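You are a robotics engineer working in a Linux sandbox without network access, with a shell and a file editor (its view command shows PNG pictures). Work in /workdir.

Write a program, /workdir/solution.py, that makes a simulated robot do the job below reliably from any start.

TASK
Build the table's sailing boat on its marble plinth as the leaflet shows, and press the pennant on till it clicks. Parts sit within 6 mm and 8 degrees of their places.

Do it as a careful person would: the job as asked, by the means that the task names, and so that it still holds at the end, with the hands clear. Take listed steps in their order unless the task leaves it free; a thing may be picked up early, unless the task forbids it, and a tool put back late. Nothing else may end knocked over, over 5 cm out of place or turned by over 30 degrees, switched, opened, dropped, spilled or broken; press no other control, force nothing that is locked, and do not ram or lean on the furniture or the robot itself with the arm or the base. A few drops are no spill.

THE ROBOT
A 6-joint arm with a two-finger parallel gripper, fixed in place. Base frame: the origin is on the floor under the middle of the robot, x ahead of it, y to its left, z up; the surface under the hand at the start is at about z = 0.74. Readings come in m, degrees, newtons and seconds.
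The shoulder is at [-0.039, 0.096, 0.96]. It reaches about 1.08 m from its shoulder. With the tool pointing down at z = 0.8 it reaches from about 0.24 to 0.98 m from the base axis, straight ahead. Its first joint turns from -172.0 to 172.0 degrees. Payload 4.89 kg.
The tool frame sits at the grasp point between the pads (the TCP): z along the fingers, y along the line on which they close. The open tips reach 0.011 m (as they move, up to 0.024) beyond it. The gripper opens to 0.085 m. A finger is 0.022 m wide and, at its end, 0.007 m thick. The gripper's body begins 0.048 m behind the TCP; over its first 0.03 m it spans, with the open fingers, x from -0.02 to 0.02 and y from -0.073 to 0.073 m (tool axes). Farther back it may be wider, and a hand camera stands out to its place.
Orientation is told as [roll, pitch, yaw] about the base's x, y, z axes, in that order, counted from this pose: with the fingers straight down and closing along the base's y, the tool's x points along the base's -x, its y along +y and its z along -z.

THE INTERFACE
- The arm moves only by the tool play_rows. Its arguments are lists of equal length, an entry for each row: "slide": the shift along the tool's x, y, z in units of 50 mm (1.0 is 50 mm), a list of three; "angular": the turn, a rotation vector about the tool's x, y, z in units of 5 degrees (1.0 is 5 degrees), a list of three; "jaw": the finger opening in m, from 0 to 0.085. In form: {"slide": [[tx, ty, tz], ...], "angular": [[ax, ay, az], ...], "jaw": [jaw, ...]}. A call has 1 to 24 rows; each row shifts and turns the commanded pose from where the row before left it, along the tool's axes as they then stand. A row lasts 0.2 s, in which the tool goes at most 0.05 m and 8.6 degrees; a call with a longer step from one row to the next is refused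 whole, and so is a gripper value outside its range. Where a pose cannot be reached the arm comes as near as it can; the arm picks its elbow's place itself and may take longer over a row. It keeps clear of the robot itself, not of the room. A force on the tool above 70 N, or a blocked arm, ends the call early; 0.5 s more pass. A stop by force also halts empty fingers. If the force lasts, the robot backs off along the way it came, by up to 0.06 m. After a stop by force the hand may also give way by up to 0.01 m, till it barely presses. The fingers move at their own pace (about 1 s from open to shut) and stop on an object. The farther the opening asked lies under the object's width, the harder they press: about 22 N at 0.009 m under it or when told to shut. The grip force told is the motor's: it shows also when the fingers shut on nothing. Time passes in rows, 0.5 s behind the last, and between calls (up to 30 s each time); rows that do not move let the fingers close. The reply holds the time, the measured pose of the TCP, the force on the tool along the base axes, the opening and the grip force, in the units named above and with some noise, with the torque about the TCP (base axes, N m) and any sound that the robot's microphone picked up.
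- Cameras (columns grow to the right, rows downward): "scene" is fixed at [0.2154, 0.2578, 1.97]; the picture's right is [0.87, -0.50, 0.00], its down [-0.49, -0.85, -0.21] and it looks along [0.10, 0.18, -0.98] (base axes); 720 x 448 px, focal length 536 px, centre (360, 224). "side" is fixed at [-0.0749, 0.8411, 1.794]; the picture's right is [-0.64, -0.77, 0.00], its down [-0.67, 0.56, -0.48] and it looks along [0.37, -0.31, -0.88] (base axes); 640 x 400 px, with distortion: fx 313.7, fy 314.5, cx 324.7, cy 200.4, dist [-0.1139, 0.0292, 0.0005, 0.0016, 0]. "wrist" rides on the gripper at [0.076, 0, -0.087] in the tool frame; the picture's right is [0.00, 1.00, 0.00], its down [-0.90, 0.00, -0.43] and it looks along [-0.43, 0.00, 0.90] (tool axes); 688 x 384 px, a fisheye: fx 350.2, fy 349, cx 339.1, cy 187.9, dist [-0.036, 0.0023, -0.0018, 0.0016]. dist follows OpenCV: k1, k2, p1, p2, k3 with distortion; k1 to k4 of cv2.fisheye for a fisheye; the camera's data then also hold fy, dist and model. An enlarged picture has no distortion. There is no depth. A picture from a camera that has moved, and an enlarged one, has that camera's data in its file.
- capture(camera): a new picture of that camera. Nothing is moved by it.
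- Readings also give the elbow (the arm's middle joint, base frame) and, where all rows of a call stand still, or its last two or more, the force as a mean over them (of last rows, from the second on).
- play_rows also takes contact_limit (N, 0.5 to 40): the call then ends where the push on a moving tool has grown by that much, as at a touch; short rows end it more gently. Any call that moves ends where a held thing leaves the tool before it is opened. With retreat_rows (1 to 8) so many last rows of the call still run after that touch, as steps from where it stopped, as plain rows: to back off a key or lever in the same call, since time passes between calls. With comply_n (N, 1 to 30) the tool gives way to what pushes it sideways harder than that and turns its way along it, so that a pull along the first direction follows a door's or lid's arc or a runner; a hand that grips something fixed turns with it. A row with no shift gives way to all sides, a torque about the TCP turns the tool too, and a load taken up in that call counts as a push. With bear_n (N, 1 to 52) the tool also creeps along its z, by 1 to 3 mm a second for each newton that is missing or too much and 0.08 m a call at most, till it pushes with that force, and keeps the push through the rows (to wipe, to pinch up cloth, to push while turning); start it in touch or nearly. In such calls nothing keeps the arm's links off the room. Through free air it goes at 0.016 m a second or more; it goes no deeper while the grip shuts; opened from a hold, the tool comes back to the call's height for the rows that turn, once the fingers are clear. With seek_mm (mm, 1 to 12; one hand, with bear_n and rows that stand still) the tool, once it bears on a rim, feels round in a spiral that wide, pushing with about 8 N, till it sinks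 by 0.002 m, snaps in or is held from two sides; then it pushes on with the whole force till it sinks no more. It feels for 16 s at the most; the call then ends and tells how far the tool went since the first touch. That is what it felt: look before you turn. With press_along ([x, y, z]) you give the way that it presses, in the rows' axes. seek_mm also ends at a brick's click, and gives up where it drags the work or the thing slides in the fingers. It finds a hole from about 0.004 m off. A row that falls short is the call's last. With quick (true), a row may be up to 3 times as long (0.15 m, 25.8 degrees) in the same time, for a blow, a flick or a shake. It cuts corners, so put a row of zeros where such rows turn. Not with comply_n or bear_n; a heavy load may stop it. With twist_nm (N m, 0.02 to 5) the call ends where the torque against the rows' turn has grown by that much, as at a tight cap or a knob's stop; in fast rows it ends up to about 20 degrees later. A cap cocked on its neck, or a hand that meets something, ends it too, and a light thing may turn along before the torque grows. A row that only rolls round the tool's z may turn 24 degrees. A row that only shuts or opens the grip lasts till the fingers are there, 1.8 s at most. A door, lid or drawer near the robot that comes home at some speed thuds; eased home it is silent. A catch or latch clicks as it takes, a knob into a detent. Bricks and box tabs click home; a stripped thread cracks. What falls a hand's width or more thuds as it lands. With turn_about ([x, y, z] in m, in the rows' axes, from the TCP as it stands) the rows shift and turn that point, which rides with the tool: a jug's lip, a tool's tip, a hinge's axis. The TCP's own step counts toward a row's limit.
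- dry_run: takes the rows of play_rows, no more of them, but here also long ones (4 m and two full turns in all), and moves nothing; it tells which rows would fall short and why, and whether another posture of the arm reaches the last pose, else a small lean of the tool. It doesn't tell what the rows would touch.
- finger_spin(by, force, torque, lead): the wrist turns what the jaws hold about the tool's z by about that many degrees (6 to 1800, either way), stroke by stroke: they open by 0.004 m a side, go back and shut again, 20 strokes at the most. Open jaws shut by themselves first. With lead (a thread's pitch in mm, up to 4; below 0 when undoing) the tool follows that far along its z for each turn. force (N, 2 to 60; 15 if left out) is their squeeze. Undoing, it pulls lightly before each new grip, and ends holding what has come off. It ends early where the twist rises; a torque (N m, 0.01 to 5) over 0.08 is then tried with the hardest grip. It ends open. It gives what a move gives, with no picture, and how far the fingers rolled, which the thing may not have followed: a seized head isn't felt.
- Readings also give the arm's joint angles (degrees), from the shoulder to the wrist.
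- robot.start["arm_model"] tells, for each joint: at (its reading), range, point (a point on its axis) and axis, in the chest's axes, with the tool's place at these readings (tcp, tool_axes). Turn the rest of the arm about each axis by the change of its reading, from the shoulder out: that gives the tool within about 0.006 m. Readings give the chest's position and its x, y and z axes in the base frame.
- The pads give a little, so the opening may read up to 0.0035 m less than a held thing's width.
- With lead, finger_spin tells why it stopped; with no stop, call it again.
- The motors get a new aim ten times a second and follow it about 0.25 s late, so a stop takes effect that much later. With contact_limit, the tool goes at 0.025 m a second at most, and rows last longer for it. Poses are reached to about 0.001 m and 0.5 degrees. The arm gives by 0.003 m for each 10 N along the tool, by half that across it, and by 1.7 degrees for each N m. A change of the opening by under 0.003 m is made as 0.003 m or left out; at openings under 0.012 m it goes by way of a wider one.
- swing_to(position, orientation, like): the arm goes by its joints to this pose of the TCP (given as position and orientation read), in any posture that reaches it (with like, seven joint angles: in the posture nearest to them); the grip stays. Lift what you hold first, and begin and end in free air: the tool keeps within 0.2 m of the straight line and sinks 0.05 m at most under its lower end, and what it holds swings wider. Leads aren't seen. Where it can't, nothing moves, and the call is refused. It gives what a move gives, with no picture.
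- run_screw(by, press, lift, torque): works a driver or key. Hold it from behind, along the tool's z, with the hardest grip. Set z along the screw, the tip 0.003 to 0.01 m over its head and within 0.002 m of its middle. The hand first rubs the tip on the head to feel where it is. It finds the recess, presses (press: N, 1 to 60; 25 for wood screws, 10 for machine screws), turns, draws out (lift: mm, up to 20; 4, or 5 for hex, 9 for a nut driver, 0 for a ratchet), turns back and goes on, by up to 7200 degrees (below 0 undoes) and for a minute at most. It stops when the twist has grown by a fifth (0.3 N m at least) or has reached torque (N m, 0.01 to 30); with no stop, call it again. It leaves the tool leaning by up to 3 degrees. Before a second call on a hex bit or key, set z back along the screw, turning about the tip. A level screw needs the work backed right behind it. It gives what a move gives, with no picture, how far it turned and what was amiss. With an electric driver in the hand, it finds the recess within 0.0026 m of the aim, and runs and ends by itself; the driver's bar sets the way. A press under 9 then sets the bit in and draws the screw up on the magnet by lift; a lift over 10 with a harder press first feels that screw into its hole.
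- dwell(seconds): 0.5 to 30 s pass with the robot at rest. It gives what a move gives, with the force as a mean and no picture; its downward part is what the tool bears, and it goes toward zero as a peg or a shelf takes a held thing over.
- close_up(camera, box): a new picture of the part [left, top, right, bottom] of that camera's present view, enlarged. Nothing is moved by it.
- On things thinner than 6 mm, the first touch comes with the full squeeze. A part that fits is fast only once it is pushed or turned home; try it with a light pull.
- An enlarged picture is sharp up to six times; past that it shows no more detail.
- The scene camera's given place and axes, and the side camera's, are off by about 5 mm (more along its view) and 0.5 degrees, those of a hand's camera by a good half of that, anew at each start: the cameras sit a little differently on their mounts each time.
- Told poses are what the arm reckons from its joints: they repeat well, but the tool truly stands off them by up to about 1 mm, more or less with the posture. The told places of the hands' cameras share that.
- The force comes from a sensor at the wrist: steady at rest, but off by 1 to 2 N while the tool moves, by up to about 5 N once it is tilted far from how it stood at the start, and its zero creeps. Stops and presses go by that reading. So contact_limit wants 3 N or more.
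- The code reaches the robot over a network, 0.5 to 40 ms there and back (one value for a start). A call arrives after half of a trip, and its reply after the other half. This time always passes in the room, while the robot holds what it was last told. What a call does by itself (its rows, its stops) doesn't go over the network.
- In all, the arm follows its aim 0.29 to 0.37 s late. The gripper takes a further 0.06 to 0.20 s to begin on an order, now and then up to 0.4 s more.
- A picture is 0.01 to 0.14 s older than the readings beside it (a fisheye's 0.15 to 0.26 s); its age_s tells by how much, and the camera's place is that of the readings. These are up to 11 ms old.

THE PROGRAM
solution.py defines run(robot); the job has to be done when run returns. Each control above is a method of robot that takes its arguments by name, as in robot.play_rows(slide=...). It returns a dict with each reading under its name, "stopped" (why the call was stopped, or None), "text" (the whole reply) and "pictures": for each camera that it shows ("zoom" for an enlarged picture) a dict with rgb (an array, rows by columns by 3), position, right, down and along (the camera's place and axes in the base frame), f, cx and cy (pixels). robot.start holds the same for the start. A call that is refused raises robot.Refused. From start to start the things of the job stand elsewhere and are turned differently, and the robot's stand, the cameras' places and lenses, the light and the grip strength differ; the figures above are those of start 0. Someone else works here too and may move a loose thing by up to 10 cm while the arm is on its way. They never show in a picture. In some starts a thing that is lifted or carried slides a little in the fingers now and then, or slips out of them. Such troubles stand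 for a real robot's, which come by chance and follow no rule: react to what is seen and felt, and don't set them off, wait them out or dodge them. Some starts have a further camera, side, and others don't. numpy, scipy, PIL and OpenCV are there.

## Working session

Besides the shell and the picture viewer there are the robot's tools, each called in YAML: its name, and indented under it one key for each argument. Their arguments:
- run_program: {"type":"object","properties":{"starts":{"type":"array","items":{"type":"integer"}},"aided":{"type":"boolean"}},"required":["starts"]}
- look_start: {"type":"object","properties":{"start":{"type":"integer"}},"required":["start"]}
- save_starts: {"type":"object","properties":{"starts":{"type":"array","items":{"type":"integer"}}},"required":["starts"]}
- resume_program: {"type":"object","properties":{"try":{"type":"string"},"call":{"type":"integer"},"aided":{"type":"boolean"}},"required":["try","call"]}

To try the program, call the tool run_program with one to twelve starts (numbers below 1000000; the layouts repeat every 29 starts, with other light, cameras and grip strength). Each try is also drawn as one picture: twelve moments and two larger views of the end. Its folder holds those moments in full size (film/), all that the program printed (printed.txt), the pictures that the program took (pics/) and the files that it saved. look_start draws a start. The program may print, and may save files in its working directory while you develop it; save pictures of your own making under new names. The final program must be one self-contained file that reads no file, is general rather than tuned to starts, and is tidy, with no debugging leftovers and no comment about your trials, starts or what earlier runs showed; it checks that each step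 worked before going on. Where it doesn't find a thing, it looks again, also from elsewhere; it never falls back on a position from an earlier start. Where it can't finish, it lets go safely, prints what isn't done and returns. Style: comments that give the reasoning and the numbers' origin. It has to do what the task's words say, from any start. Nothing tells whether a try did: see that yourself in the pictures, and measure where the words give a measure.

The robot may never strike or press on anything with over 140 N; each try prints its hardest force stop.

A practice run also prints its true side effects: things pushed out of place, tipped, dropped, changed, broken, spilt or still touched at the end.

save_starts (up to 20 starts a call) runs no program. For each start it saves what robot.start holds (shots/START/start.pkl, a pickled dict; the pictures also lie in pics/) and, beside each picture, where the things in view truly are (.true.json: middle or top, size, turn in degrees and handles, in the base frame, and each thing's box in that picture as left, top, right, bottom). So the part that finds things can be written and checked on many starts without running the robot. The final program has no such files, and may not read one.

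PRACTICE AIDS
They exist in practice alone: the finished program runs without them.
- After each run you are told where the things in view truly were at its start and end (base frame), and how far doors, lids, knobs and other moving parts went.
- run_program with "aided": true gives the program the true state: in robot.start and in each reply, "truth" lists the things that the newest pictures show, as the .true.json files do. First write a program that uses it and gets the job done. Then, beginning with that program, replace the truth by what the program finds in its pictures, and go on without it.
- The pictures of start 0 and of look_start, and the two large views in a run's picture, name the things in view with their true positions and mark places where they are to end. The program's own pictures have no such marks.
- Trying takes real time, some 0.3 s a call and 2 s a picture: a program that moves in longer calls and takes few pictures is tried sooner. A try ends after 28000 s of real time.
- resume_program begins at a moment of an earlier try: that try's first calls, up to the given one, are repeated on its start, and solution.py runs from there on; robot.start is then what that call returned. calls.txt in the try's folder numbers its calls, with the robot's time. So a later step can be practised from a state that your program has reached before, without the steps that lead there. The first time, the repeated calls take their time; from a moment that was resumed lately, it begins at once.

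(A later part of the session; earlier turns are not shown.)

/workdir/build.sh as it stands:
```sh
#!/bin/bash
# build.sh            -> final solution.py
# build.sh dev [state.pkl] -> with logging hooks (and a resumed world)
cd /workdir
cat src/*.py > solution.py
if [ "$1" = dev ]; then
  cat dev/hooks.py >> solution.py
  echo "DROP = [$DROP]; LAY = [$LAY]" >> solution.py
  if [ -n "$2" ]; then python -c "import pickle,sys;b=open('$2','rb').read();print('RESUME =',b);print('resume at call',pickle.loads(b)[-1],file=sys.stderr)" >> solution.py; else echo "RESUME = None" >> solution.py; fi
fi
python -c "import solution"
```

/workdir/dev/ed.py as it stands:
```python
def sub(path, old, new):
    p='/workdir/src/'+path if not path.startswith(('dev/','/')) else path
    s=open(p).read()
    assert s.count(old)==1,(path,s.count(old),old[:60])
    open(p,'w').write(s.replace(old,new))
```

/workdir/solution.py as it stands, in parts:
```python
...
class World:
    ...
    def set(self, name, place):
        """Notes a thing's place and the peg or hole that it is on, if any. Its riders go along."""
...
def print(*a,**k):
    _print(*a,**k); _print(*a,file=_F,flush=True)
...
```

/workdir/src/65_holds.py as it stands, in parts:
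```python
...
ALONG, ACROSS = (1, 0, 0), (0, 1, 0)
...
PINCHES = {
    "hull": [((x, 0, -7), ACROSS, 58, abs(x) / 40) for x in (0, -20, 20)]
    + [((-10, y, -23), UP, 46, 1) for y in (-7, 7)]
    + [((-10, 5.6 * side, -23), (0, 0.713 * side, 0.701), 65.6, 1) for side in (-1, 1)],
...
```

View /workdir/runs/048_start123/film.png

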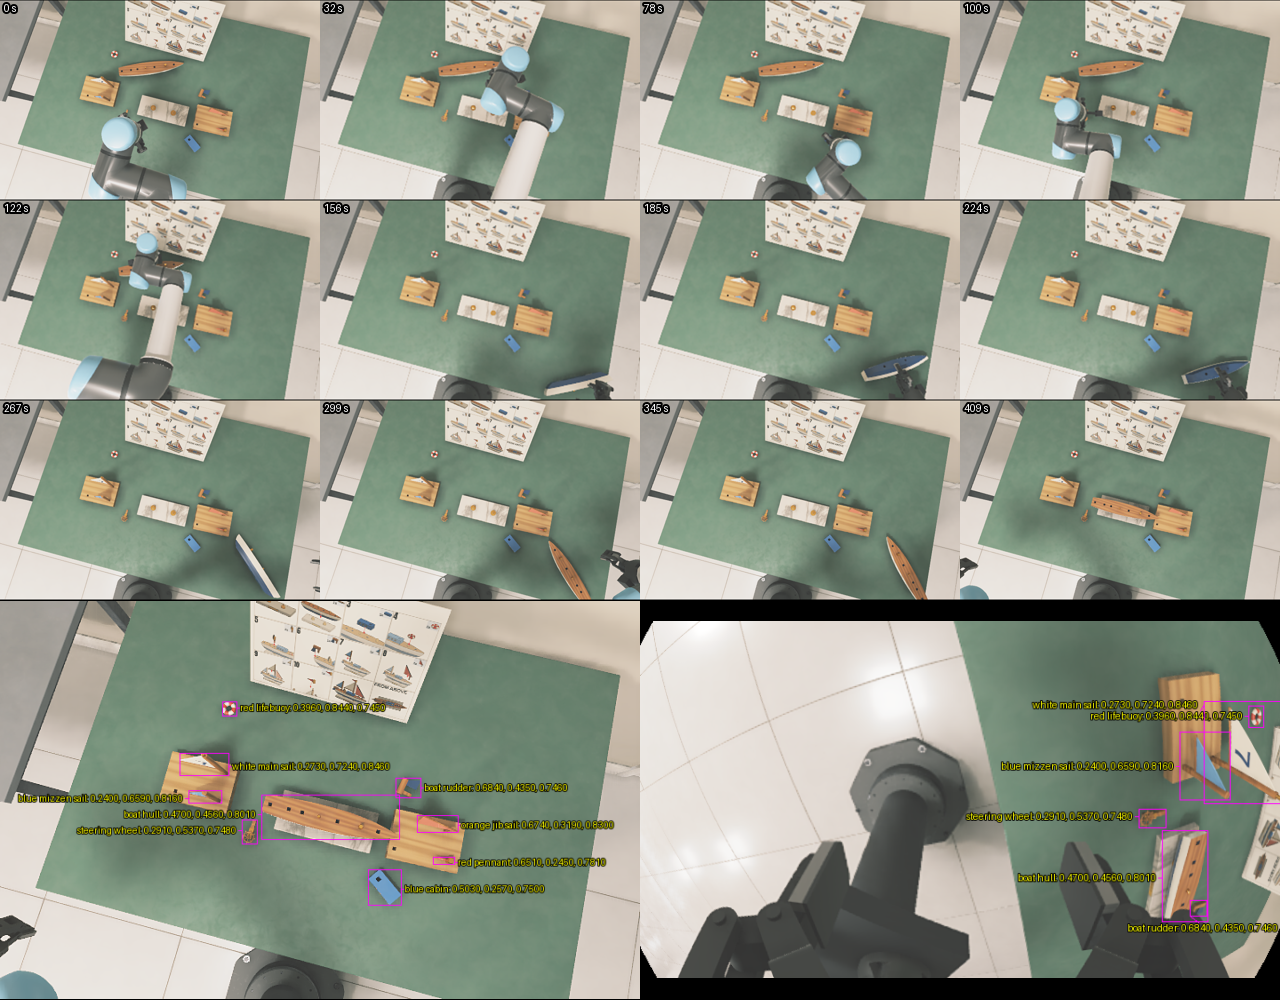

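```bash
cd /workdir; cat src/10_geometry.py; sed -n 1,60p src/20_shapes.py; cat src/32_arm_model.py src/45_search.py
```

```text
# --------------------------------------------------------------------------- geometry
# Poses are 4 x 4 matrices, lengths are metres, and angles are degrees.

UP = np.array([0.0, 0.0, 1.0])


def pose(position=(0, 0, 0), rotation=None):
    result = np.eye(4)
    result[:3, 3] = position
    if rotation is not None:
        result[:3, :3] = rotation
    return result


def turn(axis, degrees):
    """A pure rotation about "x", "y", "z" or a unit vector."""
    if isinstance(axis, str):
        axis = np.eye(3)["xyz".index(axis)]
    return pose(rotation=cv2.Rodrigues(np.radians(degrees) * np.asarray(axis, float))[0])


def nudge(step):
    """The pose for six numbers: a shift and a rotation vector in radians."""
    return pose(step[:3], cv2.Rodrigues(np.array(step[3:6], float))[0])


def as_step(transform):
    """The inverse of nudge."""
    return np.r_[transform[:3, 3], Rotation.from_matrix(transform[:3, :3]).as_rotvec()]


def inverse(transform):
    back = transform[:3, :3].T
    return pose(-back @ transform[:3, 3], back)


def apply(transform, points):
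    return np.asarray(points, float) @ transform[:3, :3].T + transform[:3, 3]


def shifted(transform, shift):
    """The same pose, moved along the base axes."""
    return pose(transform[:3, 3] + shift, transform[:3, :3])


def unit(vectors):
    vectors = np.asarray(vectors, float)
    return vectors / np.maximum(np.linalg.norm(vectors, axis=-1, keepdims=True), 1e-12)


def angle_between(first, second):
    return float(np.degrees(np.arccos(np.clip(unit(first) @ unit(second), -1, 1))))


def tipping(start, end):
    """The least rotation that takes one direction to another."""
    axis = np.cross(start, end)
    return turn(unit(axis) if np.linalg.norm(axis) > 1e-9 else "x", angle_between(start, end))


def difference(first, second):
    """The distance and the angle between two poses."""
    cosine = (np.trace(first[:3, :3].T @ second[:3, :3]) - 1) / 2
    return (float(np.linalg.norm(first[:3, 3] - second[:3, 3])),
            float(np.degrees(np.arccos(np.clip(cosine, -1, 1)))))


def between(first, second, share):
    """The pose that lies the given share of the straight way from one pose to another."""
    swing = as_step(inverse(first) @ second)[3:] * share
    return pose(first[:3, 3] * (1 - share) + second[:3, 3] * share,
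                first[:3, :3] @ cv2.Rodrigues(swing)[0])


def heading(transform):
    return float(np.degrees(np.arctan2(transform[1, 0], transform[0, 0])))


# --------------------------------------------------------------------------- shapes
# Every thing is a union of painted convex solids, given by their corners in millimetres.

# The paints' median colours in pictures that are balanced so that the cloth has its colour.
PAINTS = {
    "table": (112, 150, 118), "wood": (181, 148, 94), "pine": (199, 177, 112),
    "brass": (174, 143, 76), "hole": (57, 62, 57), "blue": (102, 160, 185),
    "navy": (84, 115, 125), "red": (175, 103, 80), "orange": (180, 115, 84),
    "white": (238, 249, 214), "marble": (213, 223, 187), "hand": (44, 50, 46),
}
PAINT = {name: index for index, name in enumerate(PAINTS)}


def box(x, y, z):
    return np.array([(a, b, c) for a in x for b in y for c in z], float)


def rounded_box(x, y, z, radius):
    """A box whose edges are rounded, with three facets to the quarter circle."""
    core = box(*[(low + radius, high - radius) for low, high in (x, y, z)])
    side, slant = radius, radius * np.sqrt(0.5)
    bumps = np.array([(side, 0, 0), (0, side, 0), (0, 0, side), (slant, slant, 0),
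                      (slant, 0, slant), (0, slant, slant)])
    outward = np.sign(core - core.mean(0))
    return (core[:, None] + outward[:, None] * bumps).reshape(-1, 3)


def lathe(profile, x=0.0, sides=20):
    """An upright round solid at the given x, from (z, radius) pairs."""
    angles = np.arange(sides) * 2 * np.pi / sides
    return np.array([(x + r * np.cos(a), r * np.sin(a), z) for z, r in profile for a in angles])


def rod(start, end, radius, sides=12):
    start, end = np.array(start, float), np.array(end, float)
    along = unit(end - start)
    first = unit(np.cross(along, (0.3, 1.0, 0.0) if abs(along[1]) < 0.9 else (1.0, 0.0, 0.0)))
    angles = np.arange(sides)[:, None] * 2 * np.pi / sides
    ring = radius * (np.cos(angles) * first + np.sin(angles) * np.cross(along, first))
    return np.vstack([start + ring, end + ring])


def plate(outline, thickness):
    """A flat piece in the boat's middle plane, from (x, z) corners."""
    return np.array([(x, y, z) for x, z in outline for y in (-thickness / 2, thickness / 2)])


def ring_pieces(radius, tube, count, sides=12):
    """A torus round z, as convex pieces."""
    around = np.arange(sides) * 2 * np.pi / sides
    reach, height = radius + tube * np.cos(around), tube * np.sin(around)
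    cuts = [np.c_[reach * np.cos(a), reach * np.sin(a), height]
            for a in np.arange(count + 1) * 2 * np.pi / count]
    return [np.vstack(pair) for pair in zip(cuts, cuts[1:])]


def square_hole(x, y, z, width):
    """The mouth of a hole, as a dark patch that stands a hair above the surface."""
    return box((x - width / 2, x + width / 2), (y - width / 2, y + width / 2), (z + 0.01, z + 0.04))

# The arm's sizes, from the axes and points in robot.start["arm_model"].
SHOULDER = np.array([0.06, 0.0, 0.96])
UPPER_ARM, FOREARM, WRIST_OUT, WRIST_ON, WRIST_TO_TCP = 0.425, 0.392, 0.134, 0.1, 0.2421
# The hand's camera in the tool frame, as the task gives it; the columns are right, down, along.
CAMERA = pose((0.076, 0, -0.087)) @ turn("y", -25.5) @ turn("z", 90)
LINK_RADII = np.array([0.085, 0.07, 0.075, 0.055, 0.06, 0.06, 0.044])     # read off pictures
LINK_BALLS = (3, 10, 3, 12, 6, 5, 9)
CAP = 0.04        # the wrist's three motor housings stand out backward from their joints
# The joints' ranges with a reserve. The elbow and the wrist also keep away from their stretched
# postures, in which a short row would need a long swing. The first two joints are limited by
# the robot's body behind the shoulder, whose extent was mapped with dry_run.
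JOINT_LOW = np.array([-88, -30, 14, -50, 25, -171])
JOINT_HIGH = np.array([118, 105, 155, 255, 146, 171])


def joints_for(tool):
    """The six joint angles for a pose of the TCP, in the elbow-up posture; None if out of reach."""
    along = tool[:3, 2]
    wrist = tool[:3, 3] - WRIST_TO_TCP * along - SHOULDER
    out = np.hypot(wrist[0], wrist[1])
    if out < WRIST_OUT + 0.05:
        return None
    base = np.arctan2(wrist[1], wrist[0]) - np.arcsin(WRIST_OUT / out)
    ahead = np.array([np.cos(base), np.sin(base), 0.0])
    sideways = np.arcsin(np.clip(along[0] * ahead[1] - along[1] * ahead[0], -1, 1))
    pitch = np.arctan2(-along @ ahead, -along[2])
    reach = wrist @ ahead - WRIST_ON * np.cos(pitch)
    rise = wrist[2] + WRIST_ON * np.sin(pitch)
    cosine = (reach ** 2 + rise ** 2 - UPPER_ARM ** 2 - FOREARM ** 2) / (2 * UPPER_ARM * FOREARM)
    if abs(cosine) > 1:
        return None
    elbow = np.arccos(cosine)
    lift = np.arctan2(reach, rise) - np.arctan2(np.sin(elbow), UPPER_ARM / FOREARM + cosine)
    rest = np.sin(pitch) * UP - np.cos(pitch) * ahead
    roll = np.arctan2(-tool[:3, 1] @ rest, tool[:3, 0] @ rest)
    joints = np.degrees([base, lift, elbow, lift + elbow - pitch, np.pi / 2 + sideways, roll])
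    if joints[0] > 108 + 3.6 * joints[1]:     # turned left and leaning back, the arm meets the body
        return None
    return joints if np.all((joints >= JOINT_LOW) & (joints <= JOINT_HIGH)) else None


def posture(joints):
    """The pose of the TCP, and the two ends of each link's middle line, from shoulder to hand."""
    base, lift, elbow, bend, swivel, roll = np.radians(joints)
    ahead = np.array([np.cos(base), np.sin(base), 0.0])
    left = np.array([-ahead[1], ahead[0], 0.0])
    pitch = lift + elbow - bend
    onward = np.cos(pitch) * ahead - np.sin(pitch) * UP
    down = -np.cos(pitch) * UP - np.sin(pitch) * ahead
    along = down * np.sin(swivel) + left * np.cos(swivel)
    across = left * np.sin(swivel) - down * np.cos(swivel)
    axes = np.array([np.sin(roll) * across - np.cos(roll) * onward,
                     np.cos(roll) * across + np.sin(roll) * onward, along]).T
    knee = SHOULDER + UPPER_ARM * (np.sin(lift) * ahead + np.cos(lift) * UP)
    cuff = knee + FOREARM * (np.sin(lift + elbow) * ahead + np.cos(lift + elbow) * UP)
    wrist = cuff + WRIST_OUT * left + WRIST_ON * onward
    out = WRIST_OUT * left
    links = np.array([(SHOULDER, SHOULDER + out), (SHOULDER + out, knee + out), (knee + out, knee),
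                      (knee, cuff), (cuff - CAP * left, cuff + out),
                      (cuff + out - CAP * onward, wrist),
                      (wrist - CAP * along, wrist + 0.135 * along)])
    return pose(wrist + WRIST_TO_TCP * along, axes), links


def arm_balls(links):
    """The arm as balls along its links: their middles and radii, from shoulder to hand."""
    link = np.repeat(np.arange(len(LINK_BALLS)), LINK_BALLS)
    share = np.concatenate([np.linspace(0, 1, count) for count in LINK_BALLS])[:, None]
    return links[link, 0] * (1 - share) + links[link, 1] * share, LINK_RADII[link]


TIP_BOXES = 3         # the first boxes below make up the fingertip, which is known exactly
BOX_DOUBT = np.array([0, 0, 0, 1, 2, 2, 3, 3, 3]) / 1000


@lru_cache(maxsize=None)
def hand_boxes(jaw_mm):
    """Boxes round the hand in the tool frame: their middles and half sizes, for the side y > 0."""
    half, tip = jaw_mm / 2, finger_reach(jaw_mm / 1000) * 1000
    spans = np.array([
        [(-11, 11), (half, half + 7.5), (tip - 38, tip)],           # the pad
        [(-8, 8), (half, half + 11), (tip - 38, tip - 7)],          # its backing, in two steps
        [(-8, 8), (half, half + 16), (tip - 38, tip - 15)],
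        [(-14, 14), (half, half + 24), (tip - 52, tip - 28)],       # the knuckles
        [(-20, 20), (min(half, half / 2 + 6), half + 31), (tip - 72, tip - 38)],
        [(-20, 20), (-64, 64), (-102, -48)],                        # the palm and the links
        [(60, 104), (-17, 17), (-122, -77)],                        # the camera
        [(30, 75), (-8, 8), (-146, -100)],                          # its bracket
        [(-58, -30), (-18, 18), (-137, -83)],                       # the box at the back
    ], float) / 1000
    return spans.mean(2), np.ptp(spans, axis=2) / 2


# --------------------------------------------------------------------------- searching

TONE_SPREAD = np.array([0.11, 0.12, 0.16])      # how much a paint's tone varies with the light


class Evidence:
    """How much better each paint explains each pixel than the things that are known already."""

    def __init__(self, picture, known, radius, distance):
        # About 22 pixels to a thing's radius show its form and keep the search quick.
        self.picture = picture.reduced(min(1.0, 22 * distance / picture.focus / radius))
        columns, rows = self.picture.size
        pixels = np.indices((columns, rows)).T.reshape(-1, 2)
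        bodies = [*known, *picture.hand]
        _, body, _, paint = self.picture.trace(pixels, bodies)
        paint = paint.reshape(rows, columns)
        # Nothing is read from the hand, nor from the leaflet, whose drawings show the very parts.
        unread = [k for k, (other, _) in enumerate(bodies) if other is SHAPES["leaflet"]]
        blind = np.isin(body, unread).reshape(rows, columns) | (paint == PAINT["hand"])
        self.seen = ~(grown(blind, 1) | self.picture.hidden)

        tones, ceiling = tone(self.picture.rgb), self.picture.ceiling

        def likeness(colours):
            return np.exp(-0.5 * np.sum(((tones - tone(colours)) / TONE_SPREAD) ** 2, -1) ** 0.7)

        # A bright side that is overexposed loses its colour, so it is compared as it would show.
        colours = np.array(list(PAINTS.values()))
        overexposed = np.any(self.picture.rgb > 0.96 * ceiling, axis=2)
        match = np.array([likeness(colour) for colour in colours], np.float32)
        for one, colour in zip(match[1:], colours[1:]):
            np.maximum(one, overexposed * likeness(np.minimum(1.4 * colour, ceiling)), out=one)
        # A known thing's border may lie a pixel or two off, so its paint counts a little farther.
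        expected = [match[k] * grown(paint == k, 2) for k in np.unique(paint)]
        expected = np.max([match[PAINT["table"]], *expected], 0)
        self.gain = (match - expected) * self.seen
        self.strange = np.maximum(self.gain[:-1].max(0), 0)

    def stencil(self, shape, place, zoom=2):
        """The paints that the shape shows at a place (-1 for none), and the first pixel's place."""
        points = apply(place, shape.corners)
        pixels = self.picture.project(points)
        first = np.floor(pixels.min(0)).astype(int) - 4
        size = np.minimum(np.ceil(pixels.max(0)).astype(int) + 5 - first, 400)
        canvas = np.zeros(size[::-1] * zoom, np.uint8)
        corners = np.split(((pixels - first) * zoom * 8).clip(0, 1e5).astype(np.int32),
                           shape.first_corner[1:])
        for k in np.argsort(np.maximum.reduceat(points[:, 2], shape.first_corner)):     # top last
            outline = cv2.convexHull(corners[k])
            cv2.fillConvexPoly(canvas, outline, int(shape.paints[k]) + 1, shift=3)
        return canvas[::zoom, ::zoom].astype(int) - 1, first

    def scores(self, shape, place, reach):
        """The score for each shift of the shape by up to `reach` pixels, and the pixels it shows.

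        A pixel counts for the shape if its paint explains it. Unexplained pixels close round the
        shape count against it, since it then covers only a piece of something else.
        """
        paints, first = self.stencil(shape, place)
        covered = paints >= 0
        layers = [(self.gain[k], paints == k) for k in np.unique(paints[covered])]
        layers.append((self.strange, -0.7 * (grown(covered, 3) & ~grown(covered, 1))))
        first, size = first - reach, np.array(paints.shape[::-1]) + 2 * reach
        total = sum(cv2.matchTemplate(window(layer, first, size), mask.astype(np.float32),
                                      cv2.TM_CCORR) for layer, mask in layers)
        return total, window(self.seen, first + reach, size - 2 * reach)[covered]

    def presence(self, shape, place, reach=1):
        """The mean score of the shape's visible pixels, and the share of them that is visible.

        The score is 0.3 to 0.7 where the thing is, and negative over bare cloth.
        """
        total, seen = self.scores(shape, place, reach)
        return float(total.max() / (seen.sum() + 5)), float(seen.mean())

    def shows_paint(self, shape):
        """Whether there is enough unexplained paint of the shape's colours to be a part of it."""
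        return np.sum(self.gain[np.unique(shape.paints)].max(0) > 0.25) > 40

    def spots(self, shape, count):
        """The pixels round which most of the shape's paints are found."""
        found = np.maximum(self.gain[np.unique(shape.paints)].max(0), 0)
        radius = shape.radius * self.picture.focus / (self.picture.eye[2] - TABLE)
        found = cv2.GaussianBlur(found, (0, 0), radius / 3)
        peaks = []
        for _ in range(count):
            pixel = cv2.minMaxLoc(found)[3]
            peaks.append(pixel)
            cv2.circle(found, pixel, int(radius) + 1, 0, -1)
        return np.array(peaks)

    def search(self, shape, rests, spot, reach, step):
        """Tries the shape near a spot on its support, lying in each way and at each heading.

        Returns (score, place) pairs.
        """
        picture, found = self.picture, []
        reach = int(reach * picture.focus / np.linalg.norm(spot - picture.eye)) + 2
        for rest in rests:
            for yaw in range(0, 360, step):
                place = pose(spot) @ turn("z", yaw) @ rest
                _, score, _, shift = cv2.minMaxLoc(self.scores(shape, place, reach)[0])
                middle = apply(place, shape.middle)
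                moved = picture.at_height([picture.project(middle) + shift - reach], middle[2])[0]
                found.append((score, shifted(place, moved - middle)))
        return found


def search_in_space(evidences, shape, spot, reach):
    """Tries a shape near a spot at any turn, in views from several sides: (score, place) pairs."""
    found = []
    for rotation in Rotation.random(1500, 0).as_matrix():       # one within 20 degrees of any turn
        place = pose(spot, rotation) @ pose(-shape.middle)
        total, across, pulls = 0.0, [], []
        for evidence in evidences:
            picture = evidence.picture
            pixels = int(reach * picture.focus / np.linalg.norm(spot - picture.eye)) + 1
            _, score, _, shift = cv2.minMaxLoc(evidence.scores(shape, place, pixels)[0])
            ray = picture.rays([picture.project(spot) + shift - pixels])[0]
            total += score
            across.append(np.eye(3) - np.outer(ray, ray))
            pulls.append(across[-1] @ picture.eye)
        middle = np.linalg.solve(sum(across), sum(pulls))       # where the rays come nearest
        miss = np.linalg.norm(across[0] @ middle - pulls[0])
        found.append((total / (1 + (miss / 0.005) ** 2), shifted(place, middle - spot)))
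    return found


def leading(found, shape, count, apart=25):
    """The best-scoring places, leaving out those that differ little from a better one."""
    kept = []
    for _, place in sorted(found, key=itemgetter(0), reverse=True):
        centred = place @ pose(shape.middle)
        gaps = [difference(centred, other @ pose(shape.middle)) for other in kept]
        if all(shift > shape.radius / 2 or swing > apart for shift, swing in gaps):
            kept.append(place)
            if len(kept) == count:
                break
    return kept


def grown(mask, pixels):
    return cv2.dilate(mask.astype(np.uint8), np.ones((2 * pixels + 1,) * 2, np.uint8)) > 0


def window(image, first, size):
    """A piece of an image, with zeros where it lies outside."""
    shift = np.array([[1, 0, -first[0]], [0, 1, -first[1]]], np.float32)
    return cv2.warpAffine(image.astype(np.float32, copy=False), shift, tuple(map(int, size)),
                          flags=cv2.INTER_NEAREST)


def arm_cover(joints):
    """Balls that enclose the robot but for its fingers: their middles and radii."""
    tool, links = posture(joints)
    middles, radii = arm_balls(links)
    boxes, halves = (array[5:] for array in hand_boxes(0))      # all but the fingers
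    column = SHOULDER - np.outer(np.arange(0, 0.3, 0.1), UP)
    return (np.vstack([middles, column, apply(tool, boxes)]),
            np.r_[radii, [0.1] * len(column), np.linalg.norm(halves, axis=1).clip(0, 0.05)] + 0.01)


def arm_mask(picture, joints):
    """The pixels of a fixed camera's picture that the robot may hide."""
    mask = np.zeros(picture.hidden.shape, np.uint8)
    for middle, radius in zip(*arm_cover(joints)):
        away = middle - picture.eye
        depth = away @ picture.camera[:3, 2]
        if depth > 0.1:       # a ball looks larger toward the picture's edge
            size = radius * picture.focus * np.linalg.norm(away) / depth ** 2
            cv2.circle(mask, tuple(map(int, picture.project(middle))), int(size), 1, -1)
    return mask > 0


def table_outline(picture):
    """The corners of the cloth as far as a fixed camera's picture shows it."""
    green = cv2.morphologyEx((picture.green & ~picture.hidden).astype(np.uint8), cv2.MORPH_OPEN,
                             np.ones((5, 5), np.uint8))
    _, labels, sizes, _ = cv2.connectedComponentsWithStats(green)
    areas = sizes[1:, cv2.CC_STAT_AREA]
    large = 1 + np.flatnonzero(areas > 0.15 * areas.max())       # the arm may cut the cloth in two
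    return cv2.convexHull(cv2.findNonZero(np.isin(labels, large).astype(np.uint8)))[:, 0]
```

```bash
cd /workdir; cat src/40_fit.py
```

```text
# --------------------------------------------------------------------------- fitting outlines

def tone(rgb):
    """Colours as two log ratios, which shadows hardly change, and a weakened brightness."""
    logs = np.log(np.asarray(rgb, np.float32) + 8)
    return np.stack([logs[..., 0] - logs[..., 1], logs[..., 2] - logs[..., 1],
                     0.35 * logs.mean(-1)], -1)


TONES = tone(list(PAINTS.values()))
PALE_WEIGHT = 0.4     # how much a border counts whose colours say nothing


class Picture:
    """An undistorted picture; `mount` is the pose of the camera as the robot tells it."""

    def __init__(self, data, tool=None, jaw=None):
        self.rgb = np.asarray(data["rgb"])[..., :3].astype(np.float32)
        axes = np.array([data["right"], data["down"], data["along"]], float).T
        self.mount = pose(data["position"], Rotation.from_matrix(axes).as_matrix())
        self.camera = self.mount
        self.focus = float(data["f"])
        # The told centre counts from the picture's corner, array indices from a pixel's middle.
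        self.centre = np.array([data["cx"], data["cy"]], float) - 0.5
        self.size = np.array(self.rgb.shape[1::-1])
        self.play = 0.0       # how far the camera may be from where it is thought to be
        self.hidden = np.zeros(self.rgb.shape[:2], bool)
        self.cloth = None     # the table's outline, for a camera that may look past it
        self.hand = [] if tool is None else [(hand_shape(round(jaw * 1000)), tool)]

    @property
    def eye(self):
        return self.camera[:3, 3]

    @cached_property
    def green(self):
        """The pixels that show the table's cloth."""
        tones = tone(cv2.blur(self.rgb, (3, 3)))
        return (tones[..., 0] < -0.08) & (tones[..., 1] < 0.02) & (tones[..., :2].sum(-1) < -0.25)

    def seen_from(self, camera):
        moved = copy.copy(self)
        moved.camera = camera
        return moved

    def reduced(self, scale):
        """The same picture with fewer pixels, and with its colour cast judged by the cloth."""
        small = copy.copy(self)
        small.rgb = cv2.resize(self.rgb, None, fx=scale, fy=scale, interpolation=cv2.INTER_AREA)
        small.size = np.array(small.rgb.shape[1::-1])
        small.hidden = cv2.resize(self.hidden.astype(np.float32), small.size,
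                                  interpolation=cv2.INTER_AREA) > 0
        small.focus, small.centre = self.focus * scale, (self.centre + 0.5) * scale - 0.5
        small.ceiling = np.full_like(small.rgb, 255)      # where each colour channel is cut off
        green = self.green & ~self.hidden
        if green.mean() > 0.03:       # shadows and glare are local, so the cloth nearby counts most
            cloth = cv2.resize(np.dstack([self.rgb * green[..., None], green]), (36, 36),
                               interpolation=cv2.INTER_AREA)
            cloth = cv2.GaussianBlur(cloth, (0, 0), 1.5) + 0.05 * cloth.mean((0, 1))
            balance = PAINTS["table"] / cv2.resize(cloth[..., :3] / cloth[..., 3:], small.size)
            small.rgb *= balance
            small.ceiling *= balance
        return small

    def project(self, points, camera=None):
        local = apply(inverse(self.camera if camera is None else camera), points)
        return local[..., :2] / np.maximum(local[..., 2:], 1e-4) * self.focus + self.centre

    def rays(self, pixels):
        flat = (np.asarray(pixels, float) - self.centre) / self.focus
        return unit(np.c_[flat, np.ones(len(flat))]) @ self.camera[:3, :3].T

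    def at_height(self, pixels, height):
        """Where the rays through these pixels meet a level plane."""
        rays = self.rays(pixels)
        return self.eye + rays * (height - self.eye[2]) / np.minimum(rays[:, 2:], -1e-3)

    def past_table(self, pixels):
        """Which of the pixels look past the table's edge, into a room of unknown colours."""
        if self.cloth is None:
            return np.zeros(len(pixels), bool)
        sides = ConvexHull(self.cloth).equations
        spots = self.at_height(pixels, TABLE)[:, :2]
        return np.any(spots @ sides[:, :2].T + sides[:, 2] > 0, axis=1)

    def contains(self, pixels, border=0):
        return np.all((pixels >= border) & (pixels <= self.size - 1 - border), axis=-1)

    def sample(self, pixels, image=None):
        """Colours at a two-dimensional array of pixel places."""
        return cv2.remap(self.rgb if image is None else image, pixels.astype(np.float32), None,
                         cv2.INTER_LINEAR, borderMode=cv2.BORDER_REPLICATE)

    def trace(self, pixels, bodies):
        return trace(self.eye, self.rays(pixels), bodies)


def trace(eye, rays, bodies):
    """What rays meet among (shape, place) pairs: the distance, the body, its solid, its paint."""
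    reach = np.full(len(rays), np.inf)
    body, solid = np.full(len(rays), -1), np.zeros(len(rays), int)
    paint = np.full(len(rays), PAINT["table"])
    for number, (shape, place) in enumerate(bodies):
        far, which = shape.cast(apply(inverse(place), eye), rays @ place[:3, :3])
        nearer = far < reach
        reach[nearer], body[nearer], solid[nearer] = far[nearer], number, which[nearer]
        paint[nearer] = shape.paints[which[nearer]]
    return reach, body, solid, paint


def in_sight(eye, points, bodies):
    """The share of the points that none of the bodies hides."""
    reach = trace(eye, unit(points - eye), bodies)[0]
    return float(np.mean(reach > np.linalg.norm(points - eye, axis=1) - 0.002))


class Outline:
    """Points on the visible paint borders of a shape, and where one picture shows them."""

    def __init__(self, picture, shape, place, others=(), count=500):
        self.picture = picture
        edges = shape.rim(apply(inverse(place), picture.eye))
        ends = apply(place, shape.corners[edges[:, :2]])
        in_front = np.all((ends - picture.eye) @ picture.camera[:3, 2] > 0.01, axis=1)
        edges, ends = edges[in_front], ends[in_front]
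        flat = picture.project(ends)
        lengths = np.minimum(np.linalg.norm(flat[:, 1] - flat[:, 0], axis=1), 3000) + 1e-9
        total = np.r_[0, np.cumsum(lengths)]
        self.spacing = np.clip(total[-1] / (2 * count), 2.0, 8.0)
        marks = np.arange(1.0, total[-1], self.spacing)
        index = np.searchsorted(total, marks) - 1
        share = ((marks - total[index]) / lengths[index])[:, None]
        edges, flat = edges[index], flat[index]
        points = shape.corners[edges[:, 0]] * (1 - share) + shape.corners[edges[:, 1]] * share
        pixels = picture.project(apply(place, points))
        normals = unit(flat[:, 1] - flat[:, 0])[:, ::-1] * (1, -1)

        # A ray to each side of a point tells whether it is in sight, and between which paints.
        keep = picture.contains(pixels, 4)
        keep[keep] = ~picture.hidden[tuple(pixels[keep].astype(int).T[::-1])]
        edges, share, points, pixels, normals = (
            array[keep] for array in (edges, share, points, pixels, normals))
        bodies = [(shape, place), *others, *picture.hand]
        sides = [picture.trace(pixels + 1.2 * sign * normals, bodies) for sign in (-1, 1)]
        own = [(body == 0) & (solid == edges[:, 4]) for _, body, solid, _ in sides]
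        normals[own[1]] *= -1
        inside = shape.paints[edges[:, 4]]
        outside = np.where(own[1], sides[0][3], sides[1][3])
        beyond = np.where(own[1], sides[0][0], sides[1][0])
        distance = np.linalg.norm(apply(place, points) - picture.eye, axis=1)
        contrast = TONES[outside] - TONES[inside]
        unknown = (outside == PAINT["table"]) & picture.past_table(pixels)
        if unknown.any():
            beside = (pixels + normals * (0.002 * picture.focus / distance)[:, None])[unknown]
            contrast[unknown] = tone(picture.sample(beside[None])[0]) - TONES[inside[unknown]]
        # Wood before wood shows only by its shading, and only where there is a gap behind it.
        faint = np.linalg.norm(contrast, axis=1) < 0.2
        keep = ((own[0] != own[1]) & (outside != PAINT["hand"])
                & (beyond > distance + np.where(faint, 0.004, -0.0012)))
        self.edges, self.share, self.points = edges[keep], share[keep], points[keep]
        self.pixels, self.normals = pixels[keep], normals[keep]
        self.contrast, self.faint = contrast[keep], faint[keep]
        self.scale = distance[keep] / picture.focus
        lengthwise = np.argmax(shape.high - shape.low)
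        self.station = ((self.points - shape.low) / (shape.high - shape.low))[:, lengthwise]
        self.found = self.pixels
        self.weight = np.zeros(len(self.points))

    def search(self, width):
        """Looks for each border up to `width` metres to either side of where it should be."""
        count = len(self.points)
        if count == 0:
            return self
        span = max(3.0, width / np.median(self.scale))
        step = max(0.5, span / 40)
        offsets = np.arange(-span - 3, span + 3.01, step)
        lines = self.pixels[:, None] + offsets[:, None] * self.normals[:, None]
        along = (self.normals[:, ::-1] * (1, -1))[:, None]
        colours = sum(self.picture.sample(lines + k * along) for k in (-1.5, 0, 1.5)) / 3
        colours = gaussian_filter1d(colours, max(1.0, 0.7 / step), axis=1, mode="nearest")
        lag = max(1, round(1.5 / step))
        change = tone(np.roll(colours, -lag, 1)) - tone(np.roll(colours, lag, 1))
        change[(np.abs(offsets) > span) | ~self.picture.contains(lines, 2)] = 0
        size = np.maximum(np.linalg.norm(self.contrast, axis=1), 0.2)
        match = np.einsum("nsc,nc->ns", change, self.contrast / size[:, None] ** 2)
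        # Glare and deep shadow take a border's colours. Right at its place, any strong one will do.
        narrow = width <= 0.001
        pale = self.faint | (narrow & (match.max(1) < 0.2))
        strong = np.where(self.faint, 0.2, 0.6)[:, None]
        match[pale] = (np.linalg.norm(change, axis=2) / strong)[pale]
        score = np.minimum(match, 0.35 + 0.3 * match) * (1 - 0.6 * (offsets / span) ** 2)
        rows, best = np.arange(count), np.clip(score.argmax(1), 2 * lag, len(offsets) - 2 * lag - 1)

        # Ratios shift a blurred border toward its dark side; the plain colours' slope does not.
        jump = unit(colours[rows, best + lag] - colours[rows, best - lag])
        slope = np.einsum("nsc,nc->ns", np.gradient(colours, axis=1), jump)
        peak = np.where(np.abs(np.arange(len(offsets)) - best[:, None]) <= lag, slope, -1).argmax(1)
        peak = np.clip(peak, 1, len(offsets) - 2)
        before, top, after = (slope[rows, peak + k] for k in (-1, 0, 1))
        fine = np.clip((after - before) / np.maximum(2 * (2 * top - before - after), 1e-6), -1, 1)
        self.found = self.pixels + (offsets[peak] + fine * step)[:, None] * self.normals
        self.weight = np.clip((match[rows, best] - 0.1) / 0.25, 0, 1)
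        self.weight[pale] *= PALE_WEIGHT * narrow
        return self

    def across(self):
        """For each point, how nearly its border runs across the main run of the clear ones."""
        normals = self.normals[~self.faint]
        return (self.normals @ np.linalg.eigh(normals.T @ normals)[1][:, 0]) ** 2

    def misfit(self, place, camera=None):
        """How far, in metres, each point lies off its border with the shape at this place."""
        pixels = self.picture.project(apply(place, self.points), camera)
        return np.sum((pixels - self.found) * self.normals, axis=1) * self.scale


def refine(outlines, misfits, step, spread, width):
    """Robust least squares: the step that makes `misfits(step)` small, given its prior spread."""
    weight = np.concatenate([outline.weight for outline in outlines])
    tolerance = np.maximum(width / 5, np.concatenate([outline.scale for outline in outlines]) / 2)
    # Neighbouring points err alike, so eight of them count as one reading, good to 0.1 mm at best.
    weight = weight / 8 / np.maximum(tolerance, 1e-4) ** 2
    for _ in range(3):
        misfit = misfits(step)
        slopes = np.array([misfits(step + 1e-6 * way) - misfit for way in np.eye(len(step))]) / 1e-6
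        weighted = slopes * weight / (1 + (misfit / tolerance) ** 2) ** 2
        step = step - np.linalg.solve(weighted @ slopes.T + np.diag(spread ** -2.0),
                                      weighted @ misfit + step / spread ** 2)
    return step


def narrowing(width):
    """Search widths from the given one down to 0.6 mm; the first is used twice, to get near."""
    return np.r_[width, np.geomspace(width, 0.0006, 1 + int(np.ceil(np.log2(width / 0.0006))))]


def spreads(shift, swing):
    """Six standard deviations, from millimetres and degrees."""
    return np.r_[np.broadcast_to(shift, 3) / 1000, np.radians(np.broadcast_to(swing, 3))]


GOOD_FIT = 0.45       # true fits bear out 0.6 to 0.95 of an outline, false ones under 0.35
SOME_DOUBT = 0.4      # more than this is rare for a true fit
MUCH_DOUBT = 0.6      # more than this says that a thing is not where it was fitted


class Fit(namedtuple("Fit", "place support doubt proof")):
    """A fitted place, with how far the pictures speak for it and against it (each 0 to 1).

    `proof` is the length of outline that was found, less the length that is missing.
    """

    @property
    def merit(self):
        return self.support - self.doubt

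    @property
    def sound(self):
        return self.support > GOOD_FIT and self.doubt < MUCH_DOUBT


def fit(pictures, shape, place, spread, others=(), width=0.004, frame=None):
    """Moves a shape till its outline lies on the borders in the pictures.

    `spread` tells how far it may be expected to move, along and about the axes of `frame` (the
    base axes at the shape's middle, if none is given).
    """
    frame = pose(apply(place, shape.middle)) if frame is None else frame
    local = inverse(frame) @ place
    step = np.zeros(8)        # the last two numbers shift a camera within its play

    def unpack(trial):
        return frame @ nudge(trial) @ local, [
            picture.camera @ pose(np.r_[trial[6:], 0] * picture.play) for picture in pictures]

    def misfits(trial):
        moved, cameras = unpack(trial)
        return np.concatenate([one.misfit(moved, camera) for one, camera in zip(outlines, cameras)])

    for reach in narrowing(width):
        place, cameras = unpack(step)
        outlines = [Outline(picture.seen_from(camera), shape, place, others).search(reach)
                    for picture, camera in zip(pictures, cameras)]
        step = refine(outlines, misfits, step, np.r_[spread, 1, 1], reach)
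    return Fit(unpack(step)[0], *judge(outlines, misfits(step)))


def judge(outlines, misfit):
    """The shares of the clear outline points that were found where they belong, and were not.

    A handful of points proves nothing either way. Long sides match wherever a thing lies along
    them, and the wheel's rim however it is turned. So the doubt is also taken among the few
    borders that run across the long sides, and in either end of the shape alone.
    """
    clear = np.concatenate([~outline.faint for outline in outlines])
    scale = np.concatenate([outline.scale for outline in outlines])
    weight = np.concatenate([outline.weight for outline in outlines])
    found = weight * (np.abs(misfit) < np.maximum(0.0004, scale))
    missing = np.maximum(0, 1 - found / PALE_WEIGHT)
    across = np.concatenate([outline.across() for outline in outlines])
    station = np.concatenate([outline.station for outline in outlines])
    groups = clear * np.array([clear, 2 * across, station < 1 / 3, station > 2 / 3])
    length = np.concatenate([outline.spacing * outline.scale for outline in outlines])
    return (found @ clear / (clear.sum() + 10), np.max(groups @ missing / (groups.sum(1) + 10)),
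            (1 - 2 * missing) @ (clear * length))


def calibrate(pictures, bodies, camera_spread, body_spread=None):
    """Finds how a camera truly sits on its mount, from its pictures of well-known shapes.

    With `body_spread`, the first body's place is refined too. Returns the camera's correction
    and that body's fit.
    """
    shape, start = bodies[0]
    frame = pose(apply(start, shape.middle))
    # Each picture may be off by a little of its own, as the arm's told poses are.
    spread = np.r_[camera_spread, spreads(1e-6, 1e-6) if body_spread is None else body_spread,
                   np.tile(spreads(0.3, 0.04), len(pictures))]
    step = np.zeros(len(spread))

    def unpack(trial):
        correction, move, *own = map(nudge, trial.reshape(-1, 6))
        places = [frame @ move @ inverse(frame) @ start] + [place for _, place in bodies[1:]]
        return places, [picture.mount @ correction @ one for picture, one in zip(pictures, own)]

    def misfits(trial):
        places, cameras = unpack(trial)
        return np.concatenate([outline.misfit(places[body], cameras[view])
                               for outline, (view, body) in zip(outlines, pairs)])

    pairs = list(np.ndindex(len(pictures), len(bodies)))
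    for reach in narrowing(0.016):
        places, cameras = unpack(step)
        moved = [(body[0], place) for body, place in zip(bodies, places)]
        for picture, camera in zip(pictures, cameras):
            picture.camera = camera
        outlines = [Outline(pictures[view], *moved[body], moved[:body] + moved[body + 1:])
                    .search(reach) for view, body in pairs]
        step = refine(outlines, misfits, step, spread, reach)
    return nudge(step[:6]), Fit(unpack(step)[0][0], *judge(outlines, misfits(step)))
```

```bash
cd /workdir/dev; cat > /tmp/e1.py <<'E'
from ed import sub
sub('65_holds.py', '''    "hull": [((x, 0, -7), ACROSS, 58, abs(x) / 40) for x in (0, -20, 20)]
''', '''    # The hull's last pinches, from gunwale to bilge, turn it from keel up onto its side.
    "hull": [((x, 0, -7), ACROSS, 58, abs(x) / 40) for x in (0, -20, 20)]
''')
E
PYTHONPATH=.:$PYTHONPATH python /tmp/e1.py; cd ..; ./build.sh; awk 'length>100{print FILENAME": "FNR}' src/*.py
python - <<'E'
import ast,re,collections
src=open('/workdir/solution.py').read(); t=ast.parse(src)
names=set()
for n in ast.walk(t):
    if isinstance(n,(ast.FunctionDef,ast.ClassDef)): names.add(n.name)
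    elif isinstance(n,ast.Name) and isinstance(n.ctx,ast.Store): names.add(n.id)
    elif isinstance(n,ast.Attribute) and isinstance(n.ctx,ast.Store): names.add(n.attr)
    elif isinstance(n,ast.alias): names.add((n.asname or n.name).split('.')[0])
loads=collections.Counter()
for n in ast.walk(t):
    if isinstance(n,ast.Name) and isinstance(n.ctx,ast.Load): loads[n.id]+=1
    elif isinstance(n,ast.Attribute) and isinstance(n.ctx,ast.Load): loads[n.attr]+=1
print([n for n in names if not loads[n]])
# locals and arguments never read in their function
for f in ast.walk(t):
    if isinstance(f,ast.FunctionDef):
        st={n.id for n in ast.walk(f) if isinstance(n,ast.Name) and isinstance(n.ctx,ast.Store)}|{a.arg for a in f.args.args}
        ld={n.id for n in ast.walk(f) if isinstance(n,ast.Name) and isinstance(n.ctx,ast.Load)}
        u=st-ld-{'_','self'}
        if u: print(f.name,u)
print(re.findall(r'.*(?:trial|start \d|run \d|debug|earlier run).*',src))
E
./build.sh dev
```

```text
['run', '__init__', '_']
['    def unpack(trial):', '        return frame @ nudge(trial) @ local, [', '            picture.camera @ pose(np.r_[trial[6:], 0] * picture.play) for picture in pictures]', '    def misfits(trial):', '        moved, cameras = unpack(trial)', '    def unpack(trial):', '        correction, move, *own = map(nudge, trial.reshape(-1, 6))', '    def misfits(trial):', '        places, cameras = unpack(trial)']
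```

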